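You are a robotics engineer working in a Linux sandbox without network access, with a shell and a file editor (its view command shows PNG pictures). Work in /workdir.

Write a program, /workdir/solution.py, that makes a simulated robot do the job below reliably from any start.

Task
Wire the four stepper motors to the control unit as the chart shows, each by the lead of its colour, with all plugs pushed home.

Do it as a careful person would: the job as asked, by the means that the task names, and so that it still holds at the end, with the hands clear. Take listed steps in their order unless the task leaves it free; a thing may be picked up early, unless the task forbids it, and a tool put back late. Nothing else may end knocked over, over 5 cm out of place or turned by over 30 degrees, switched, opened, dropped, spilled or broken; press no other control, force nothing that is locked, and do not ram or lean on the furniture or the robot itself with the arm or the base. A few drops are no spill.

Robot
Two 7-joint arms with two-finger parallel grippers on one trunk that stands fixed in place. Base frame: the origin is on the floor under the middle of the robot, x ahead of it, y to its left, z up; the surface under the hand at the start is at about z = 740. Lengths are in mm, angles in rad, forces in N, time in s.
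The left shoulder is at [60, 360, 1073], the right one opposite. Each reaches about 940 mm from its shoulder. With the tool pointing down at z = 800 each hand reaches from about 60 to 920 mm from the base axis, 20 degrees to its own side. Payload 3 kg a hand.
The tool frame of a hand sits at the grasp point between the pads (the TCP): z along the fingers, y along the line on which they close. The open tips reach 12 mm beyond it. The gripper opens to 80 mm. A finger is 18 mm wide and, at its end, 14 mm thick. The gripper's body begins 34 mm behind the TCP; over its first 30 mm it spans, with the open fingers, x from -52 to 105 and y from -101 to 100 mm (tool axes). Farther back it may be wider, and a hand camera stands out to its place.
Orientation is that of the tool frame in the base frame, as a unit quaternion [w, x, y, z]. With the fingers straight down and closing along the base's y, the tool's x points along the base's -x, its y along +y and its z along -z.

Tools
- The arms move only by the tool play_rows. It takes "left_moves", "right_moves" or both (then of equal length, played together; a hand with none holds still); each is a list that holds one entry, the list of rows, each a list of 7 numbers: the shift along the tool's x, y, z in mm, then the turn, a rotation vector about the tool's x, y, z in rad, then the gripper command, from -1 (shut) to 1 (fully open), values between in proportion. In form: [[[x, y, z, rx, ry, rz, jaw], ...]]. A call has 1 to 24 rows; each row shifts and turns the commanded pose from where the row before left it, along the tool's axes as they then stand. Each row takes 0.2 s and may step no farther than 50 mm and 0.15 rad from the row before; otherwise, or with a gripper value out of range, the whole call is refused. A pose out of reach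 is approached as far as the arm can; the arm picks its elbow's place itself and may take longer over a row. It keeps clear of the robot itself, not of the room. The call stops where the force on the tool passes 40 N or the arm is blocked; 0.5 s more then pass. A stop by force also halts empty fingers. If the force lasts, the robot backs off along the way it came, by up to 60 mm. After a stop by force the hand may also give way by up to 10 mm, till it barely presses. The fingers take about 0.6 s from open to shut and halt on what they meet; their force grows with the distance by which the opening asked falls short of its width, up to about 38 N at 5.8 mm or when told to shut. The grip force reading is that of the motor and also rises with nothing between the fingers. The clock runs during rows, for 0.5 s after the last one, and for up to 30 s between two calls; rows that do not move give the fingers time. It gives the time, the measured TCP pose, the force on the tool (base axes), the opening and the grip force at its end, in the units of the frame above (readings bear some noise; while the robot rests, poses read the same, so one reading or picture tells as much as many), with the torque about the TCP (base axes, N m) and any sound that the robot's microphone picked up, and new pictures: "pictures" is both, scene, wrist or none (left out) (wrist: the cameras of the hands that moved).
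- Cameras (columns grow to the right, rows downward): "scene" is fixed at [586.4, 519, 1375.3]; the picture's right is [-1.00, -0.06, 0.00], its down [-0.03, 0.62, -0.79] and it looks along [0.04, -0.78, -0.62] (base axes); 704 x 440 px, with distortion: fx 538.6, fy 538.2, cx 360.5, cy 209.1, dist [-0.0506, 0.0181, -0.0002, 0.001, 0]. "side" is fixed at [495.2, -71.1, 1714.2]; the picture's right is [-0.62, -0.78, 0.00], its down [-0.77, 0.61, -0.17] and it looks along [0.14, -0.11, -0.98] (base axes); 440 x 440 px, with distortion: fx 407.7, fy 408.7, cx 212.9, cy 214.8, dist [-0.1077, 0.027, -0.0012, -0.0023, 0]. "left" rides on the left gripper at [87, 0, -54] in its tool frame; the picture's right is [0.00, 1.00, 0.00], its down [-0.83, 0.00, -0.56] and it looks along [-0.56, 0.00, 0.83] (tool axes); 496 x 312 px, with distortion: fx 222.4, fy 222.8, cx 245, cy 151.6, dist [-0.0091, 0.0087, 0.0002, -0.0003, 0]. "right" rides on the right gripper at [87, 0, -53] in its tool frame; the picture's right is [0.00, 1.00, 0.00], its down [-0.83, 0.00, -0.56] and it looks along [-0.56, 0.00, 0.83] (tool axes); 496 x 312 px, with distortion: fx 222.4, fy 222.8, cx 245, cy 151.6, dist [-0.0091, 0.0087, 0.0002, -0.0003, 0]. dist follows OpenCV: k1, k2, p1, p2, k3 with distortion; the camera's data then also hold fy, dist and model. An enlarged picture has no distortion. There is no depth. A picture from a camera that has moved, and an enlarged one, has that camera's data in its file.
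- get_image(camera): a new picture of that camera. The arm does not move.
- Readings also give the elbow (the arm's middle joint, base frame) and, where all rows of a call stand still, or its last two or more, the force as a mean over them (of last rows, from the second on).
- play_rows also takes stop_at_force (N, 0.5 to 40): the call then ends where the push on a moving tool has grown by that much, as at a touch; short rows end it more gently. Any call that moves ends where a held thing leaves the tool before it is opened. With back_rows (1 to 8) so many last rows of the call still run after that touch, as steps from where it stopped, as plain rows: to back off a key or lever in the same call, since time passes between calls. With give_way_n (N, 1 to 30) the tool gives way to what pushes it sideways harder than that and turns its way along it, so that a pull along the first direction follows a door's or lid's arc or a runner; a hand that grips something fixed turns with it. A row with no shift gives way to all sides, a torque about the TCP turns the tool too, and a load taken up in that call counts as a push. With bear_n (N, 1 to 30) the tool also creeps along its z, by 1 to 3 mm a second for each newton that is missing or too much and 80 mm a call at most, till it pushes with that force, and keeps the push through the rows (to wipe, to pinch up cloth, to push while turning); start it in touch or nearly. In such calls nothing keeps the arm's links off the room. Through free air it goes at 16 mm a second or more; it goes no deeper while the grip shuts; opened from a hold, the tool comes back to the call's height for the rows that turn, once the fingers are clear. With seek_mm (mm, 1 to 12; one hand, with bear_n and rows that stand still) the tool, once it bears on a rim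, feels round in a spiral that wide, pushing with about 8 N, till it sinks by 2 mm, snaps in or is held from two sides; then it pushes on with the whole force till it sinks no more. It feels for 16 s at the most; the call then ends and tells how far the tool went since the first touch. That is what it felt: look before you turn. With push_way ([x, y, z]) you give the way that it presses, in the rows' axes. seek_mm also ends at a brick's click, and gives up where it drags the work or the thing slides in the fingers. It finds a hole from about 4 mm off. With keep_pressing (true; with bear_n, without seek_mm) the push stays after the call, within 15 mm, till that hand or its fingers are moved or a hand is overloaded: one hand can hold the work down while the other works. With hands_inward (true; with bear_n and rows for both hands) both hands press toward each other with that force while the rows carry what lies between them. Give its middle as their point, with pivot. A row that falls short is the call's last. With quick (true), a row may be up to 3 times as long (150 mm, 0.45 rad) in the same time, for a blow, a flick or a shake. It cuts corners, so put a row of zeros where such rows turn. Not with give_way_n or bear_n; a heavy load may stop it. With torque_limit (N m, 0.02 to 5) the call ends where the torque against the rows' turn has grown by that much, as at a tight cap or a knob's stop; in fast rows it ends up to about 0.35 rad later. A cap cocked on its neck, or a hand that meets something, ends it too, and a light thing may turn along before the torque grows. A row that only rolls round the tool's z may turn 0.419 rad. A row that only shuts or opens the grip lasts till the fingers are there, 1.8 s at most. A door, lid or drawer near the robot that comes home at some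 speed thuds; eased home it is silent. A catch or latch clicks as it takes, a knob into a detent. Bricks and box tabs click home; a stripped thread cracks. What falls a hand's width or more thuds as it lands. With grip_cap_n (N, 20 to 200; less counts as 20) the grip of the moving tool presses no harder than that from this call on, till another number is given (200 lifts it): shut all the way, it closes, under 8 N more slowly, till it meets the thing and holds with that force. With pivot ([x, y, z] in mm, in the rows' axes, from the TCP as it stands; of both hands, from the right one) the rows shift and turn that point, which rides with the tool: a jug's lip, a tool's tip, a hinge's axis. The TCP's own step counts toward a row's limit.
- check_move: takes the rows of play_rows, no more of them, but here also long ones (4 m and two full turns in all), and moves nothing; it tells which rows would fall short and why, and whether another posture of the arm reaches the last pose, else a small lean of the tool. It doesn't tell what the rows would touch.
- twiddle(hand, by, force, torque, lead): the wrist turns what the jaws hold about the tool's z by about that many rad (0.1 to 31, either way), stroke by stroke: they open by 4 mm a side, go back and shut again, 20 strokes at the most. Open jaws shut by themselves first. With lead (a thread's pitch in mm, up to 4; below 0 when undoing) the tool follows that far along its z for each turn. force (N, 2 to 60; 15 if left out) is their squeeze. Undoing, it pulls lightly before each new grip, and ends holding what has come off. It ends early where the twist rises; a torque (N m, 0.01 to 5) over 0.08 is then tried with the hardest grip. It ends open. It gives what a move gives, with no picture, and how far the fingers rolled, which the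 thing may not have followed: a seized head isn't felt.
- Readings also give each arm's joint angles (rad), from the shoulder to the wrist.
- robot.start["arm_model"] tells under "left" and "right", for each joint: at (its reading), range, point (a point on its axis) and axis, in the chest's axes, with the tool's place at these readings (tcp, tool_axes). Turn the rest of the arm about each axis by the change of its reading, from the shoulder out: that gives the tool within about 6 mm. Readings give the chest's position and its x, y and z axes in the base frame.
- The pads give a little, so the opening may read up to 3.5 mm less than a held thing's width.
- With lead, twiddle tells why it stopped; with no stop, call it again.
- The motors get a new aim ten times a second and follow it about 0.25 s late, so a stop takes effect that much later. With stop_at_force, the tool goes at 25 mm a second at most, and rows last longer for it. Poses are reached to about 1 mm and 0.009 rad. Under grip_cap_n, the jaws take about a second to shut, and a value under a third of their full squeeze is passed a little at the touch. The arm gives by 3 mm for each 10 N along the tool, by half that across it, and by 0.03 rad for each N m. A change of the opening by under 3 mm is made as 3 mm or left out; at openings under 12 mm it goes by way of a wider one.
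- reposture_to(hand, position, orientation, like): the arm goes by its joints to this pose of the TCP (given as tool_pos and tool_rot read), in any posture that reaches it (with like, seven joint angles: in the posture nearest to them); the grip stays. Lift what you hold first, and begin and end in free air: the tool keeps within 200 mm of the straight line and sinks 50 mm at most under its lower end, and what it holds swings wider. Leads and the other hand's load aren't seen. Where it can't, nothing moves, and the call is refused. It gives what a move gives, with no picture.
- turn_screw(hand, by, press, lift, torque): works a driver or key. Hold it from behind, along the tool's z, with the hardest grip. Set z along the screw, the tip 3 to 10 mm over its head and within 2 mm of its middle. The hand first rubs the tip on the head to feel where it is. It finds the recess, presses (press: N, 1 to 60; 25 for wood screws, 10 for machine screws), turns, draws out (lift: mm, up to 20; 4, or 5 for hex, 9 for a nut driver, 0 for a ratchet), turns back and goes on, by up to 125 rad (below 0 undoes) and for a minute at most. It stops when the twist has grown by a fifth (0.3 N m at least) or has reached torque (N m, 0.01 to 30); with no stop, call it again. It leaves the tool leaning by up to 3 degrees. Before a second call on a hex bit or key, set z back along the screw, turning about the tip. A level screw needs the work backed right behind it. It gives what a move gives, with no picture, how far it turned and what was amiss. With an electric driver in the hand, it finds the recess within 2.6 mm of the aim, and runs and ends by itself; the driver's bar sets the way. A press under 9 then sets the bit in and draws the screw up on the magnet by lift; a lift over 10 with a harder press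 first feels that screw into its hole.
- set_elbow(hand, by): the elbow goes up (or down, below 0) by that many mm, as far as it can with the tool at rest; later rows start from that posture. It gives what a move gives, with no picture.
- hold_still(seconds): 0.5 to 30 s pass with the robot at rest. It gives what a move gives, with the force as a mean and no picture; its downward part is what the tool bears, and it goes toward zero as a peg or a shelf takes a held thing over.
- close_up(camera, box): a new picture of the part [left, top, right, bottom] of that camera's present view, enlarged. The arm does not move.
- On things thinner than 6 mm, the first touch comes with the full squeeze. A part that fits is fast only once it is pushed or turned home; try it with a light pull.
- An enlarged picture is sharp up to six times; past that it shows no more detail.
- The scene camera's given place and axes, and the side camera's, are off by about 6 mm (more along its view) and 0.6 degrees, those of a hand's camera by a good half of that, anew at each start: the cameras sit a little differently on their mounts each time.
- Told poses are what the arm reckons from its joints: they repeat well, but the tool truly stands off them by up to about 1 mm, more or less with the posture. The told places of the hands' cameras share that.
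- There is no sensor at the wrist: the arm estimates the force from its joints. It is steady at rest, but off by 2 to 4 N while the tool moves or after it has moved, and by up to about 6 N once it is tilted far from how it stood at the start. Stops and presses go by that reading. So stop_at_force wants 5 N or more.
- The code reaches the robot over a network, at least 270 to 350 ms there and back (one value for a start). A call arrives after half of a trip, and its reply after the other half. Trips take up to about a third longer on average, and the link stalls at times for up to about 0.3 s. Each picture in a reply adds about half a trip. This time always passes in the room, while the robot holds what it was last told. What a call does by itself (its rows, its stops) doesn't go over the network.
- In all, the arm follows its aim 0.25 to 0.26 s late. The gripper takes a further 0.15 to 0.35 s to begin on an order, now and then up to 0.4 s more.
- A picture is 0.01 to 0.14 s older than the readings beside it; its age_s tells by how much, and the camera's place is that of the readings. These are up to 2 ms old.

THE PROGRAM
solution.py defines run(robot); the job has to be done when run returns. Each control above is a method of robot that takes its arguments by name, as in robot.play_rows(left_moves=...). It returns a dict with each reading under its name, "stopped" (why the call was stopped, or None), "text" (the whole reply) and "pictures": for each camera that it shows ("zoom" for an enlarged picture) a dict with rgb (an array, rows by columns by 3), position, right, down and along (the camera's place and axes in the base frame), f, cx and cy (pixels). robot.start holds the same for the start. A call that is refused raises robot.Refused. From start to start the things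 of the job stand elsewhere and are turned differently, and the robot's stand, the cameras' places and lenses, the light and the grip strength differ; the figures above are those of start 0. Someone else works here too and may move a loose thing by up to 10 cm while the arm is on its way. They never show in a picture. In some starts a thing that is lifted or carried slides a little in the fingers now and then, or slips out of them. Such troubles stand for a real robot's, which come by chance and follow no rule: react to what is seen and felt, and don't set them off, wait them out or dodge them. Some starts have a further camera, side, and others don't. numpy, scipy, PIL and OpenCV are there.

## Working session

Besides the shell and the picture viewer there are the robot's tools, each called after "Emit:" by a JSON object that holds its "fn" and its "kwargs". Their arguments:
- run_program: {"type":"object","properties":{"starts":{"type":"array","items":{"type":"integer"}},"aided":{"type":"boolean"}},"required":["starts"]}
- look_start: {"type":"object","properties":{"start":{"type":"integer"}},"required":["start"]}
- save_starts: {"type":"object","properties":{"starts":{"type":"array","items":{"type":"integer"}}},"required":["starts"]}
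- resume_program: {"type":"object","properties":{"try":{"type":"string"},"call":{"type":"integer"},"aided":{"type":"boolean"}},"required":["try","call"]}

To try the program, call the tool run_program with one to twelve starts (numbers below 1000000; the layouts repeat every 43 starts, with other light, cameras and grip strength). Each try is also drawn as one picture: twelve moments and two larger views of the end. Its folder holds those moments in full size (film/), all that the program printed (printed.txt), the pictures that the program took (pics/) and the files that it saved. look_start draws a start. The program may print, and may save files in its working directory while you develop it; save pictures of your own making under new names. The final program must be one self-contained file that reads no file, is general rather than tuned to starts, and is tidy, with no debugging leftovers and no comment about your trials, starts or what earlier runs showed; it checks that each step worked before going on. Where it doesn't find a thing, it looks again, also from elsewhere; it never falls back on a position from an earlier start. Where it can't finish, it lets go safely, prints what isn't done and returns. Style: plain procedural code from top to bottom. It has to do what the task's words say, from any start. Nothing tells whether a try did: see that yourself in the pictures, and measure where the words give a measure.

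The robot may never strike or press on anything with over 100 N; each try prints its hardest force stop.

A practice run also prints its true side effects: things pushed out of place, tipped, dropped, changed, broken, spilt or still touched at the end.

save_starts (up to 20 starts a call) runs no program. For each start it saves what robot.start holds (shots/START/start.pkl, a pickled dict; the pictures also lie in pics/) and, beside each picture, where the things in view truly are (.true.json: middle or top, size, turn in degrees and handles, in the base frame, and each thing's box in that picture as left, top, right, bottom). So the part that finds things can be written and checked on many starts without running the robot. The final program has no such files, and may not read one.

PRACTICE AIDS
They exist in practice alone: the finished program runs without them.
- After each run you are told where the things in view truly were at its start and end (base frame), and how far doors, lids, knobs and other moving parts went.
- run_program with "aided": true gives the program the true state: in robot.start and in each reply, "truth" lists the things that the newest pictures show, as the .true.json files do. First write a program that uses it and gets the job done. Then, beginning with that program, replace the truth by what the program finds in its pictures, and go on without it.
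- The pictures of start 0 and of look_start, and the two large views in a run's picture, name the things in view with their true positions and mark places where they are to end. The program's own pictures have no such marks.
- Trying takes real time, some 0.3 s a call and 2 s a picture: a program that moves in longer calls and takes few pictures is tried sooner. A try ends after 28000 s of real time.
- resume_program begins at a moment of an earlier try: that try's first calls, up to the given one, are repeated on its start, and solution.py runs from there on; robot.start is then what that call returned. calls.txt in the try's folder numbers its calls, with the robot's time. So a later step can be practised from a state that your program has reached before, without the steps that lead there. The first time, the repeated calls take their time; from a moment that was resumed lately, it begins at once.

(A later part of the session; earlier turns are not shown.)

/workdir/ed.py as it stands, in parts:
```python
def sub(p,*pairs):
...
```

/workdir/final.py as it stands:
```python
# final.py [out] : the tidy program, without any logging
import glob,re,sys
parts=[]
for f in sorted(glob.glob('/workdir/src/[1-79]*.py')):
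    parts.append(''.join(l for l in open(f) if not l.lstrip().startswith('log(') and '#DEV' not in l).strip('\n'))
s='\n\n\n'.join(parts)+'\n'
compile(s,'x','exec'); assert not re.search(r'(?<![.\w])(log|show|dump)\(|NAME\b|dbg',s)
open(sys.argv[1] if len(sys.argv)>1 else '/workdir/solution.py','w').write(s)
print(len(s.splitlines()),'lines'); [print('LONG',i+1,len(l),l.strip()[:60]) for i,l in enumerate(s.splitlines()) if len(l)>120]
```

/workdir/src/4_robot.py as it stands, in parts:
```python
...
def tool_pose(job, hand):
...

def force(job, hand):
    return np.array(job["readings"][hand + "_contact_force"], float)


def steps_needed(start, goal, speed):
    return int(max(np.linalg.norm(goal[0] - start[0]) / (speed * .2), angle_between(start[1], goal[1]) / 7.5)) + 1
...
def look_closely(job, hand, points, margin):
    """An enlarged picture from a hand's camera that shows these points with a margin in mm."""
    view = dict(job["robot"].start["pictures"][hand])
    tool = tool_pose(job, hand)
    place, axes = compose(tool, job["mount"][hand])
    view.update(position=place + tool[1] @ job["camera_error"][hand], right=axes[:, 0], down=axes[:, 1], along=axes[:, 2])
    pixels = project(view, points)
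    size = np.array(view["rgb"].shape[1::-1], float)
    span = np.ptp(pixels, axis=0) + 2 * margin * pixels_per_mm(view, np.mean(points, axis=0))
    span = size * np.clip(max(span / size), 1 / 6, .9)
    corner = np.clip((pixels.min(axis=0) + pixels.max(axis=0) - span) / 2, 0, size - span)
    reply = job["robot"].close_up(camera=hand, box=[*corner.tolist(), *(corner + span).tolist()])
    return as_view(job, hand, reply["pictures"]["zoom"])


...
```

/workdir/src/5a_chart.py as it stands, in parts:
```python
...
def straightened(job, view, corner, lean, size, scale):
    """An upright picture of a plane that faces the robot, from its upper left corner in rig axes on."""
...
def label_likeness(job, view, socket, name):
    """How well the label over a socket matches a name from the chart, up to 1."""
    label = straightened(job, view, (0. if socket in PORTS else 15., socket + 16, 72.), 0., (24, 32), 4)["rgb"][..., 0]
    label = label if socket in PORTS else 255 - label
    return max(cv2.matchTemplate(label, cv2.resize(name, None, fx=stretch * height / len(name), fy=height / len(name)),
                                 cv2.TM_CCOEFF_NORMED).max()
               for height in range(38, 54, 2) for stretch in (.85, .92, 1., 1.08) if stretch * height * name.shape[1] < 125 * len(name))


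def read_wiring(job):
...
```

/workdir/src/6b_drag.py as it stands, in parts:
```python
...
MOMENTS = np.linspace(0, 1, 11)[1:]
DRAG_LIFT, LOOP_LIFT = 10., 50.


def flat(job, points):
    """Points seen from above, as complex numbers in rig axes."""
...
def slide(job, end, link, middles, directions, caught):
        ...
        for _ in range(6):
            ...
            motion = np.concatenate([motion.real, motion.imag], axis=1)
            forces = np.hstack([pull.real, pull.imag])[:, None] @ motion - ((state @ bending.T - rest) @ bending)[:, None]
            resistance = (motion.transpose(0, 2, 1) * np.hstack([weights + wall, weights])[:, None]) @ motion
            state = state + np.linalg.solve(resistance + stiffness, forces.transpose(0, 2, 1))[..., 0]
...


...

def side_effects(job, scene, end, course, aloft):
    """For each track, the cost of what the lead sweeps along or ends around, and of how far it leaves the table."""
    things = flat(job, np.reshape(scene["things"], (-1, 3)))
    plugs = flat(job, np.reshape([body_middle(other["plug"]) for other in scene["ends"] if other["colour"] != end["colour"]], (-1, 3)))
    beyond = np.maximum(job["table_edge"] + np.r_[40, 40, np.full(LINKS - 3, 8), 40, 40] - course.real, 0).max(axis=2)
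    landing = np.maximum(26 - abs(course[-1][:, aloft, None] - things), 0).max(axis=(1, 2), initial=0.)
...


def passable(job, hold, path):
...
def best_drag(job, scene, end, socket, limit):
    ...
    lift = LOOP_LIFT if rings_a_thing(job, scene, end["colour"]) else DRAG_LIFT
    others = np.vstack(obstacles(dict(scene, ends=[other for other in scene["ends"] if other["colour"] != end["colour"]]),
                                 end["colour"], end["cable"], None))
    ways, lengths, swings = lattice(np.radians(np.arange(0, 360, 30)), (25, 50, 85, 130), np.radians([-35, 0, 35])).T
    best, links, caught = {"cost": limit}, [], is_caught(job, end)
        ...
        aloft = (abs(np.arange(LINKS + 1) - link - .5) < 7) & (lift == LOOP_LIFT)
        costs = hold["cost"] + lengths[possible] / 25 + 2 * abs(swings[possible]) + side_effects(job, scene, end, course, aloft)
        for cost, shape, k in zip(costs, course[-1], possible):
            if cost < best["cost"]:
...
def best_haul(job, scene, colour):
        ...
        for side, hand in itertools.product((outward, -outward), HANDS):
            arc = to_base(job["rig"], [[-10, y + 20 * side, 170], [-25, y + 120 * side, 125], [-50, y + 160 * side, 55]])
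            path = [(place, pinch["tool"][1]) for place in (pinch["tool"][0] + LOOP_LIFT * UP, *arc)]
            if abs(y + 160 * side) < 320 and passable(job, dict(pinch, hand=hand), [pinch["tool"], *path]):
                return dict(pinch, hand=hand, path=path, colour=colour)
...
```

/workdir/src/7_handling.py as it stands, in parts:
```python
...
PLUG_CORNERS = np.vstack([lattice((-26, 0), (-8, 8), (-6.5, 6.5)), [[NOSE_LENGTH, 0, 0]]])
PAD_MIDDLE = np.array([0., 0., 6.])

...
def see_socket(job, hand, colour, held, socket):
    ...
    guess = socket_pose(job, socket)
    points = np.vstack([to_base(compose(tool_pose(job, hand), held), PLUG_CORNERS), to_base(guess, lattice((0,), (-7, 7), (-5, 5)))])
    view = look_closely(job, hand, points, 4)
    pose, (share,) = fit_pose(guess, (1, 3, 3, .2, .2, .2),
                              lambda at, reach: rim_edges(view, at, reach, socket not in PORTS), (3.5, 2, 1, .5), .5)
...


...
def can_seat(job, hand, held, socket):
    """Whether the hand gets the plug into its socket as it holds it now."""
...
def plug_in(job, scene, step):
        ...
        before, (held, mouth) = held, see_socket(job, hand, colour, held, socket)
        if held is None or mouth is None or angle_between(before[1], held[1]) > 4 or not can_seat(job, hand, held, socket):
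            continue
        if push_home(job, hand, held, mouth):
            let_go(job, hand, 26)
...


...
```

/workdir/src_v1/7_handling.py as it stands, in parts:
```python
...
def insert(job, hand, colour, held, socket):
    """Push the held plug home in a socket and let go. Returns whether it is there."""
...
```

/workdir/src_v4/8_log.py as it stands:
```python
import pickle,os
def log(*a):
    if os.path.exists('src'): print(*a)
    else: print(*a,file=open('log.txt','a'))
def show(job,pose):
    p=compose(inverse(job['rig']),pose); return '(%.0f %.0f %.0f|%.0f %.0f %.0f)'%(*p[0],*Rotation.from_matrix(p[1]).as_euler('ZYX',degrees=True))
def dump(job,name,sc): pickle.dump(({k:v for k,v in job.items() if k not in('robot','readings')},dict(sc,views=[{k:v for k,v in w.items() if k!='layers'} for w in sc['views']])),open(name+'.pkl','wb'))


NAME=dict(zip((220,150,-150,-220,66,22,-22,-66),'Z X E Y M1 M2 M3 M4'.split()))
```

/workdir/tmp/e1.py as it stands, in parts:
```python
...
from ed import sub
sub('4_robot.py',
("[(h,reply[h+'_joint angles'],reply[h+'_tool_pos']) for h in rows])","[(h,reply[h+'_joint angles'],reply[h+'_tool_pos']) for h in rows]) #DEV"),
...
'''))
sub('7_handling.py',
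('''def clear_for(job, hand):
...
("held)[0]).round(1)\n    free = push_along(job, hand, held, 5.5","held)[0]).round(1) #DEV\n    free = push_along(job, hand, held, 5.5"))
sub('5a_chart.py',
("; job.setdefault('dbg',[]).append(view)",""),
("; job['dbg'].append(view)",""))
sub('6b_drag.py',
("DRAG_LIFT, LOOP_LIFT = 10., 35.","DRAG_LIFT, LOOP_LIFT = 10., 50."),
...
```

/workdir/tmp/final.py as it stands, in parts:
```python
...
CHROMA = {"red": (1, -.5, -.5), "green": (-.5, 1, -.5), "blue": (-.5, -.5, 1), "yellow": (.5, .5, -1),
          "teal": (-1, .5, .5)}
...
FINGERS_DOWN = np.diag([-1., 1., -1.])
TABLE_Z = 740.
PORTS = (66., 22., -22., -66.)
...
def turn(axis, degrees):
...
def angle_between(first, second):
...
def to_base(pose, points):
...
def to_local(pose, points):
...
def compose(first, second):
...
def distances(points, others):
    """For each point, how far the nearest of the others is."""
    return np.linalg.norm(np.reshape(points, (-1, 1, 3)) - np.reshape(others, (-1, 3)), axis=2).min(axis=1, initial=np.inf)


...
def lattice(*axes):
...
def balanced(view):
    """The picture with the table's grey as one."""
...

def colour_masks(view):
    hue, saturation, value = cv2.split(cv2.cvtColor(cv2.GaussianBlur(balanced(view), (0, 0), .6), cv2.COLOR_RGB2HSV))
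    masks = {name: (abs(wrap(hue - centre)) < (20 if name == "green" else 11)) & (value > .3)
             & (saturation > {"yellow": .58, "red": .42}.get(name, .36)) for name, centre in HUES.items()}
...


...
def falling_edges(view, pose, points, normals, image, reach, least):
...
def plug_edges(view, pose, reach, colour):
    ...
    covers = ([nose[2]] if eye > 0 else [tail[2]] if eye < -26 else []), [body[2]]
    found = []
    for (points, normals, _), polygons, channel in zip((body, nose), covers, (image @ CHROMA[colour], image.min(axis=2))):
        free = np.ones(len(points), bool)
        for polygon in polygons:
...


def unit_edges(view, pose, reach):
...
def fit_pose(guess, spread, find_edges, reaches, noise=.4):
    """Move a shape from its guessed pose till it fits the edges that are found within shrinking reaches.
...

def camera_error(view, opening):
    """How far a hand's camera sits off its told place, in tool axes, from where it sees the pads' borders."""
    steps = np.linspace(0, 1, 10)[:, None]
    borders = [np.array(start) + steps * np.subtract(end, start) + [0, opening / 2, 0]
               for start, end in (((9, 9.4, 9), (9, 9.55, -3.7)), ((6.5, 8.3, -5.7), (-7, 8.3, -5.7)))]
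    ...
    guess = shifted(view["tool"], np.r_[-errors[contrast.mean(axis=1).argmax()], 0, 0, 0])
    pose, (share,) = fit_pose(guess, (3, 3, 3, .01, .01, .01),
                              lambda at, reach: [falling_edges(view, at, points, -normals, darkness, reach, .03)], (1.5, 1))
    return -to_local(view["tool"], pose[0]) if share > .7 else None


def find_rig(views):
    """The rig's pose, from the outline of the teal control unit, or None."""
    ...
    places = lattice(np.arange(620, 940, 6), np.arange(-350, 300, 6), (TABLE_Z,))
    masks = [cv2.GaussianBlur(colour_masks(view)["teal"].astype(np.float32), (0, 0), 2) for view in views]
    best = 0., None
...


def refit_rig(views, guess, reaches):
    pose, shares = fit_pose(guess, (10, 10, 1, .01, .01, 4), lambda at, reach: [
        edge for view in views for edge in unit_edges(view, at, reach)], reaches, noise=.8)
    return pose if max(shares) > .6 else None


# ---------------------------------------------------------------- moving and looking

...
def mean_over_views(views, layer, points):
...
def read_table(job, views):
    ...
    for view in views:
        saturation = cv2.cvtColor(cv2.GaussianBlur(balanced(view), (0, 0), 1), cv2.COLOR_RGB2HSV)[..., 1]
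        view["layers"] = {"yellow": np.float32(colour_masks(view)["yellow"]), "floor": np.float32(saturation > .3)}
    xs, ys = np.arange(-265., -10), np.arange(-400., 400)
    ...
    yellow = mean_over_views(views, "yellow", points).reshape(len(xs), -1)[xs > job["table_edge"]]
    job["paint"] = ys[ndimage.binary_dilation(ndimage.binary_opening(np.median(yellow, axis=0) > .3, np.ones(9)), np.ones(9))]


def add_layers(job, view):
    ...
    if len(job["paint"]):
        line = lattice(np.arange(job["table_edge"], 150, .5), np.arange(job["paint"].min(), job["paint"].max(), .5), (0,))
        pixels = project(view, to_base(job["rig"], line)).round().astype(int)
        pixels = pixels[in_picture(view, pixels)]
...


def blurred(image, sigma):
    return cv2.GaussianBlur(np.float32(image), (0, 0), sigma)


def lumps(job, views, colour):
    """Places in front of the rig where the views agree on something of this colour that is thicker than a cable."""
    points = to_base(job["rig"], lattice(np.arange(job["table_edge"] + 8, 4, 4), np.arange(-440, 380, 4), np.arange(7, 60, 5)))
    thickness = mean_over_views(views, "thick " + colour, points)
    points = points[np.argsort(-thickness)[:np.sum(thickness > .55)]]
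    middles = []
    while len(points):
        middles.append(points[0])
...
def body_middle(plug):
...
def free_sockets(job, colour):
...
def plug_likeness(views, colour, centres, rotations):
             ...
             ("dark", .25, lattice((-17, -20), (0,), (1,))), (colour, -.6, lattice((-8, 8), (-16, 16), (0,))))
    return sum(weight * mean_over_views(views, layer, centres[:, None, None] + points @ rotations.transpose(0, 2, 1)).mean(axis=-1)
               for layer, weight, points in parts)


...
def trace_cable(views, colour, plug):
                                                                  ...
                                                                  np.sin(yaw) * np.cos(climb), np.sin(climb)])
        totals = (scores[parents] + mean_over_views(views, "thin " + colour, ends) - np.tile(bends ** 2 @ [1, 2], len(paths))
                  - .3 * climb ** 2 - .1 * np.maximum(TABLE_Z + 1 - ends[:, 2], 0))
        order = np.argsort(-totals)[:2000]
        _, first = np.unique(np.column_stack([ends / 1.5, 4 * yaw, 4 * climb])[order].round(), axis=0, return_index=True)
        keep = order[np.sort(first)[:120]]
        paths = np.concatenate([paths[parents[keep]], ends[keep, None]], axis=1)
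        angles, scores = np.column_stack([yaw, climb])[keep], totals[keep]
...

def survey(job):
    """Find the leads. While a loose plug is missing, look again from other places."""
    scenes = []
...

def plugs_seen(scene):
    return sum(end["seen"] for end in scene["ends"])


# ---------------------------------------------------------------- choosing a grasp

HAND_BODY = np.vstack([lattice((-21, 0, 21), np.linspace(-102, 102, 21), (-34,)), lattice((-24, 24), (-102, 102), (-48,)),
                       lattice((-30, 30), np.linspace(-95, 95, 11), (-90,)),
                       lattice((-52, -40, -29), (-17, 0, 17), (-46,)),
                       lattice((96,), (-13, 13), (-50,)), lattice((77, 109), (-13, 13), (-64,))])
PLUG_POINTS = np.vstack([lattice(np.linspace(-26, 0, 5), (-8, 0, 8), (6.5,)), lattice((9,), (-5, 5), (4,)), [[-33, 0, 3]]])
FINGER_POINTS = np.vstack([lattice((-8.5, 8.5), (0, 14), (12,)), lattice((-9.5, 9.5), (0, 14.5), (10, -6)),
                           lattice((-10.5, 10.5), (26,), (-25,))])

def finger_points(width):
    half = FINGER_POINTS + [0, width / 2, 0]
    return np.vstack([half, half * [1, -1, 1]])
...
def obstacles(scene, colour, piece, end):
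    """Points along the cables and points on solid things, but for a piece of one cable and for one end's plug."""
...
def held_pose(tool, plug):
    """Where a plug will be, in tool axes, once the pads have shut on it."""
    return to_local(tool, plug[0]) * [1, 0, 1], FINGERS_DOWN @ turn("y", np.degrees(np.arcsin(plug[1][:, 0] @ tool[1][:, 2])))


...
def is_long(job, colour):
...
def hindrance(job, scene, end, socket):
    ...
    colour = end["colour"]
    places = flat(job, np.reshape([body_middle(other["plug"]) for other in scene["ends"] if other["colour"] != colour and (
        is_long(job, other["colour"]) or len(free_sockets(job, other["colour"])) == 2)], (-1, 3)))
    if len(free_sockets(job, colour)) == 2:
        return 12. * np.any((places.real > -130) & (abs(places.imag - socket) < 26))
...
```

```bash
cd /workdir; cat > tmp/e2.py <<'E'
import sys; sys.path.insert(0,'/workdir')
from ed import sub
sub('2_geometry.py',
('''    return np.linalg.norm(np.reshape(points, (-1, 1, 3)) - np.reshape(others, (-1, 3)), axis=2).min(axis=1, initial=np.inf)
''','''    gaps = np.reshape(points, (-1, 1, 3)) - np.reshape(others, (-1, 3))
    return np.linalg.norm(gaps, axis=2).min(axis=1, initial=np.inf)
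'''),
('''def colour_masks(view):
    hue, saturation, value = cv2.split(cv2.cvtColor(cv2.GaussianBlur(balanced(view), (0, 0), .6), cv2.COLOR_RGB2HSV))
''','''def blurred(image, sigma):
    return cv2.GaussianBlur(np.float32(image), (0, 0), sigma)


def hsv(view, sigma):
    return cv2.split(cv2.cvtColor(blurred(balanced(view), sigma), cv2.COLOR_RGB2HSV))


def colour_masks(view):
    hue, saturation, value = hsv(view, .6)
'''))
sub('3_fitting.py',
('''    found = []
    for (points, normals, _), polygons, channel in zip((body, nose), covers, (image @ CHROMA[colour], image.min(axis=2))):
''','''    channels = image @ CHROMA[colour], image.min(axis=2)
    found = []
    for (points, normals, _), polygons, channel in zip((body, nose), covers, channels):
'''),
('''    pose, (share,) = fit_pose(guess, (3, 3, 3, .01, .01, .01),
                              lambda at, reach: [falling_edges(view, at, points, -normals, darkness, reach, .03)], (1.5, 1))
''','''    pose, (share,) = fit_pose(guess, (3, 3, 3, .01, .01, .01), lambda at, reach: [
        falling_edges(view, at, points, -normals, darkness, reach, .03)], (1.5, 1))
'''),
('''cv2.GaussianBlur(colour_masks(view)["teal"].astype(np.float32), (0, 0), 2)''','''blurred(colour_masks(view)["teal"], 2)'''))
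sub('4_robot.py',
('''    view.update(position=place + tool[1] @ job["camera_error"][hand], right=axes[:, 0], down=axes[:, 1], along=axes[:, 2])
''','''    view.update(zip(("right", "down", "along"), axes.T), position=place + tool[1] @ job["camera_error"][hand])
'''))
sub('5a_chart.py',
('''    label = straightened(job, view, (0. if socket in PORTS else 15., socket + 16, 72.), 0., (24, 32), 4)["rgb"][..., 0]
    label = label if socket in PORTS else 255 - label
    return max(cv2.matchTemplate(label, cv2.resize(name, None, fx=stretch * height / len(name), fy=height / len(name)),
                                 cv2.TM_CCOEFF_NORMED).max()
               for height in range(38, 54, 2) for stretch in (.85, .92, 1., 1.08) if stretch * height * name.shape[1] < 125 * len(name))
''','''    label = straightened(job, view, (0. if socket in PORTS else 15., socket + 16, 72.), 0., (24, 32), 4)["rgb"][..., 0]
    label = label if socket in PORTS else 255 - label
    templates = [cv2.resize(name, None, fx=stretch * scale, fy=scale)
                 for scale in np.arange(38, 54, 2) / len(name) for stretch in (.85, .92, 1., 1.08)]
    return max((cv2.matchTemplate(label, template, cv2.TM_CCOEFF_NORMED).max()
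                for template in templates if template.shape[1] < label.shape[1] - 3), default=0.)
'''))
sub('5b_survey.py',
('''        saturation = cv2.cvtColor(cv2.GaussianBlur(balanced(view), (0, 0), 1), cv2.COLOR_RGB2HSV)[..., 1]
''','''        saturation = hsv(view, 1)[1]
'''),
('''    job["paint"] = ys[ndimage.binary_dilation(ndimage.binary_opening(np.median(yellow, axis=0) > .3, np.ones(9)), np.ones(9))]
''','''    painted = ndimage.binary_opening(np.median(yellow, axis=0) > .3, np.ones(9))
    job["paint"] = ys[ndimage.binary_dilation(painted, np.ones(9))]
'''),
('''    hue, saturation, value = cv2.split(cv2.cvtColor(cv2.GaussianBlur(balanced(view), (0, 0), .6), cv2.COLOR_RGB2HSV))
''','''    hue, saturation, value = hsv(view, .6)
'''),
('''        line = lattice(np.arange(job["table_edge"], 150, .5), np.arange(job["paint"].min(), job["paint"].max(), .5), (0,))
''','''        line = lattice(np.arange(job["table_edge"], 150, .5), np.arange(job["paint"][0], job["paint"][-1], .5), (0,))
'''),
('''def blurred(image, sigma):
    return cv2.GaussianBlur(np.float32(image), (0, 0), sigma)


''',''),
('''    points = to_base(job["rig"], lattice(np.arange(job["table_edge"] + 8, 4, 4), np.arange(-440, 380, 4), np.arange(7, 60, 5)))
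''','''    grid = lattice(np.arange(job["table_edge"] + 8, 4, 4), np.arange(-440, 380, 4), np.arange(7, 60, 5))
    points = to_base(job["rig"], grid)
'''),
('''    return sum(weight * mean_over_views(views, layer, centres[:, None, None] + points @ rotations.transpose(0, 2, 1)).mean(axis=-1)
               for layer, weight, points in parts)
''','''    axes = rotations.transpose(0, 2, 1)
    return sum(weight * mean_over_views(views, layer, centres[:, None, None] + points @ axes).mean(axis=-1)
               for layer, weight, points in parts)
'''),
('''        totals = (scores[parents] + mean_over_views(views, "thin " + colour, ends) - np.tile(bends ** 2 @ [1, 2], len(paths))
                  - .3 * climb ** 2 - .1 * np.maximum(TABLE_Z + 1 - ends[:, 2], 0))
        order = np.argsort(-totals)[:2000]
        _, first = np.unique(np.column_stack([ends / 1.5, 4 * yaw, 4 * climb])[order].round(), axis=0, return_index=True)
        keep = order[np.sort(first)[:120]]
''','''        totals = (scores[parents] + mean_over_views(views, "thin " + colour, ends) - .3 * climb ** 2
                  - np.tile(bends ** 2 @ [1, 2], len(paths)) - .1 * np.maximum(TABLE_Z + 1 - ends[:, 2], 0))
        order = np.argsort(-totals)[:2000]
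        cells = np.column_stack([ends / 1.5, 4 * yaw, 4 * climb])[order].round()
        keep = order[np.sort(np.unique(cells, axis=0, return_index=True)[1])[:120]]
'''),
('''

def plugs_seen(scene):
    return sum(end["seen"] for end in scene["ends"])
''','\n\n'),
('''def survey(job):
''','''def plugs_seen(scene):
    return sum(end["seen"] for end in scene["ends"])


def survey(job):
'''))
sub('6a_grasp.py',
('''HAND_BODY = np.vstack([lattice((-21, 0, 21), np.linspace(-102, 102, 21), (-34,)), lattice((-24, 24), (-102, 102), (-48,)),
                       lattice((-30, 30), np.linspace(-95, 95, 11), (-90,)),
                       lattice((-52, -40, -29), (-17, 0, 17), (-46,)),
''','''HAND_BODY = np.vstack([lattice((-21, 0, 21), np.linspace(-102, 102, 21), (-34,)),
                       lattice((-24, 24), (-102, 102), (-48,)), lattice((-30, 30), np.linspace(-95, 95, 11), (-90,)),
                       lattice((-52, -40, -29), (-17, 0, 17), (-46,)),
'''),
('''PLUG_POINTS = np.vstack([lattice(np.linspace(-26, 0, 5), (-8, 0, 8), (6.5,)), lattice((9,), (-5, 5), (4,)), [[-33, 0, 3]]])
''','''PLUG_POINTS = np.vstack([lattice(np.linspace(-26, 0, 5), (-8, 0, 8), (6.5,)), lattice((9,), (-5, 5), (4,)),
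                         [[-33, 0, 3]]])
'''),
('''    return to_local(tool, plug[0]) * [1, 0, 1], FINGERS_DOWN @ turn("y", np.degrees(np.arcsin(plug[1][:, 0] @ tool[1][:, 2])))
''','''    pitch = np.degrees(np.arcsin(plug[1][:, 0] @ tool[1][:, 2]))
    return to_local(tool, plug[0]) * [1, 0, 1], FINGERS_DOWN @ turn("y", pitch)
'''))
sub('6b_drag.py',
('''            forces = np.hstack([pull.real, pull.imag])[:, None] @ motion - ((state @ bending.T - rest) @ bending)[:, None]
''','''            spring = (rest - state @ bending.T) @ bending
            forces = np.hstack([pull.real, pull.imag])[:, None] @ motion + spring[:, None]
'''),
('''def side_effects(job, scene, end, course, aloft):''','''def other_ends(scene, colour):
    return [end for end in scene["ends"] if end["colour"] != colour]


def side_effects(job, scene, end, course, aloft):'''),
('''    plugs = flat(job, np.reshape([body_middle(other["plug"]) for other in scene["ends"] if other["colour"] != end["colour"]], (-1, 3)))
''','''    plugs = flat(job, np.reshape([body_middle(other["plug"]) for other in other_ends(scene, end["colour"])], (-1, 3)))
'''),
('''    others = np.vstack(obstacles(dict(scene, ends=[other for other in scene["ends"] if other["colour"] != end["colour"]]),
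                                 end["colour"], end["cable"], None))
''','''    others = np.vstack(obstacles(dict(scene, ends=other_ends(scene, end["colour"])), end["colour"], end["cable"], None))
'''),
('''        costs = hold["cost"] + lengths[possible] / 25 + 2 * abs(swings[possible]) + side_effects(job, scene, end, course, aloft)
''','''        costs = (hold["cost"] + lengths[possible] / 25 + 2 * abs(swings[possible])
                 + side_effects(job, scene, end, course, aloft))
'''),
('''            arc = to_base(job["rig"], [[-10, y + 20 * side, 170], [-25, y + 120 * side, 125], [-50, y + 160 * side, 55]])
''','''            arc = to_base(job["rig"], HAUL_ARC * [1, side, 1] + [0, y, 0])
'''),
('''DRAG_LIFT, LOOP_LIFT = 10., 50.
''','''DRAG_LIFT, LOOP_LIFT = 10., 50.
HAUL_ARC = np.array([[-10., 20., 170.], [-25., 120., 125.], [-50., 160., 55.]])
'''),
("abs(y + 160 * side) < 320","abs(flat(job, arc[-1]).imag) < 320"),
("abs(flat(job, arc[-1]).imag) < 320 and passable(job, dict(pinch, hand=hand), [pinch[\"tool\"], *path]):",
 "abs(flat(job, arc[-1]).imag) < 320 and passable(job, dict(pinch, hand=hand), [pinch[\"tool\"], *path]):"))
sub('6c_plan.py',
('''    places = flat(job, np.reshape([body_middle(other["plug"]) for other in scene["ends"] if other["colour"] != colour and (
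        is_long(job, other["colour"]) or len(free_sockets(job, other["colour"])) == 2)], (-1, 3)))
''','''    urgent = [other for other in other_ends(scene, colour)
              if is_long(job, other["colour"]) or len(free_sockets(job, other["colour"])) == 2]
    places = flat(job, np.reshape([body_middle(other["plug"]) for other in urgent], (-1, 3)))
'''))
sub('7_handling.py',
('''    points = np.vstack([to_base(compose(tool_pose(job, hand), held), PLUG_CORNERS), to_base(guess, lattice((0,), (-7, 7), (-5, 5)))])
    view = look_closely(job, hand, points, 4)
''','''    corners = to_base(compose(tool_pose(job, hand), held), PLUG_CORNERS), to_base(guess, MOUTH_CORNERS)
    view = look_closely(job, hand, np.vstack(corners), 4)
'''),
('''PAD_MIDDLE = ''','''MOUTH_CORNERS = lattice((0,), (-7, 7), (-5, 5))
PAD_MIDDLE = '''),
('''        if held is None or mouth is None or angle_between(before[1], held[1]) > 4 or not can_seat(job, hand, held, socket):
            continue
''','''        steady = held is not None and angle_between(before[1], held[1]) <= 4
        if mouth is None or not steady or not can_seat(job, hand, held, socket):
            continue
'''))
E
python3 tmp/e2.py; python3 final.py tmp/final.py; ./build.sh
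cat > tmp/names.py <<'E'
import ast,builtins,sys,symtable
src=open('/workdir/tmp/final.py').read(); t=ast.parse(src); ns={}; exec(src,ns)
used={n.id for n in ast.walk(t) if isinstance(n,ast.Name) and isinstance(n.ctx,ast.Load)}
print('unused globals',[k for k in ns if k not in used and k not in('run','__builtins__','__doc__')])
def walk(tb):
    for s in tb.get_symbols():
        if s.is_global() and s.is_referenced() and s.get_name() not in ns and not hasattr(builtins,s.get_name()): print('UNDEF',tb.get_name(),s.get_name())
    for c in tb.get_children(): walk(c)
walk(symtable.symtable(src,'x','exec'))
for f in [n for n in t.body if isinstance(n,ast.FunctionDef)]:
    st={n.id for n in ast.walk(f) if isinstance(n,ast.Name) and isinstance(n.ctx,ast.Store)}|{a.arg for a in f.args.args}
    ld={n.id for n in ast.walk(f) if isinstance(n,ast.Name) and isinstance(n.ctx,ast.Load)}
    if st-ld-{'_'}: print('unused local',f.name,st-ld-{'_'})
order={n.name:n.lineno for n in t.body if isinstance(n,ast.FunctionDef)}
for f in [n for n in t.body if isinstance(n,ast.FunctionDef)]:
    late={n.id for n in ast.walk(f) if isinstance(n,ast.Name) and order.get(n.id,0)>f.lineno}
    if late: print('uses later',f.name,late)
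E
python3 tmp/names.py; OMP_NUM_THREADS=1 python3 t5.py -r 024/57:7 024/55:3 024/21:0
```

```text
1587 lines
built
unused globals ['force']
UNDEF top hand
uses later camera_error {'opening'}
uses later find_rig {'refit_rig'}
024 57:7 1s drag 150.0 l 26 (9, 239, 130, -35, 50.0, '(-141 45 6|-81 0 0)') 
024 55:3 3s drag 150.0 l 24 (17, 300, 50, -35, 50.0, '(-146 88 6|-114 0 0)') 
024 21:0 0s plug -150.0 r 10  
```

```bash
cd /workdir; cat > tmp/e3.py <<'E'
import sys; sys.path.insert(0,'/workdir')
from ed import sub
F='''def force(job, hand):
    return np.array(job["readings"][hand + "_contact_force"], float)


'''
sub('4_robot.py',(F,''))
open('/workdir/src/8_log.py','a').write('\n'+F)
R='''def refit_rig(views, guess, reaches):
    pose, shares = fit_pose(guess, (10, 10, 1, .01, .01, 4), lambda at, reach: [
        edge for view in views for edge in unit_edges(view, at, reach)], reaches, noise=.8)
    return pose if max(shares) > .6 else None


'''
sub('3_fitting.py',("def camera_error(view, opening):","def camera_error(view, width):"),("[0, opening / 2, 0]","[0, width / 2, 0]"),(R,''),("def find_rig(views):",R+"def find_rig(views):"))
E
python3 tmp/e3.py; python3 final.py tmp/final.py; python3 tmp/names.py; ./build.sh
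```

```text
1583 lines
unused globals []
UNDEF top hand
built
```

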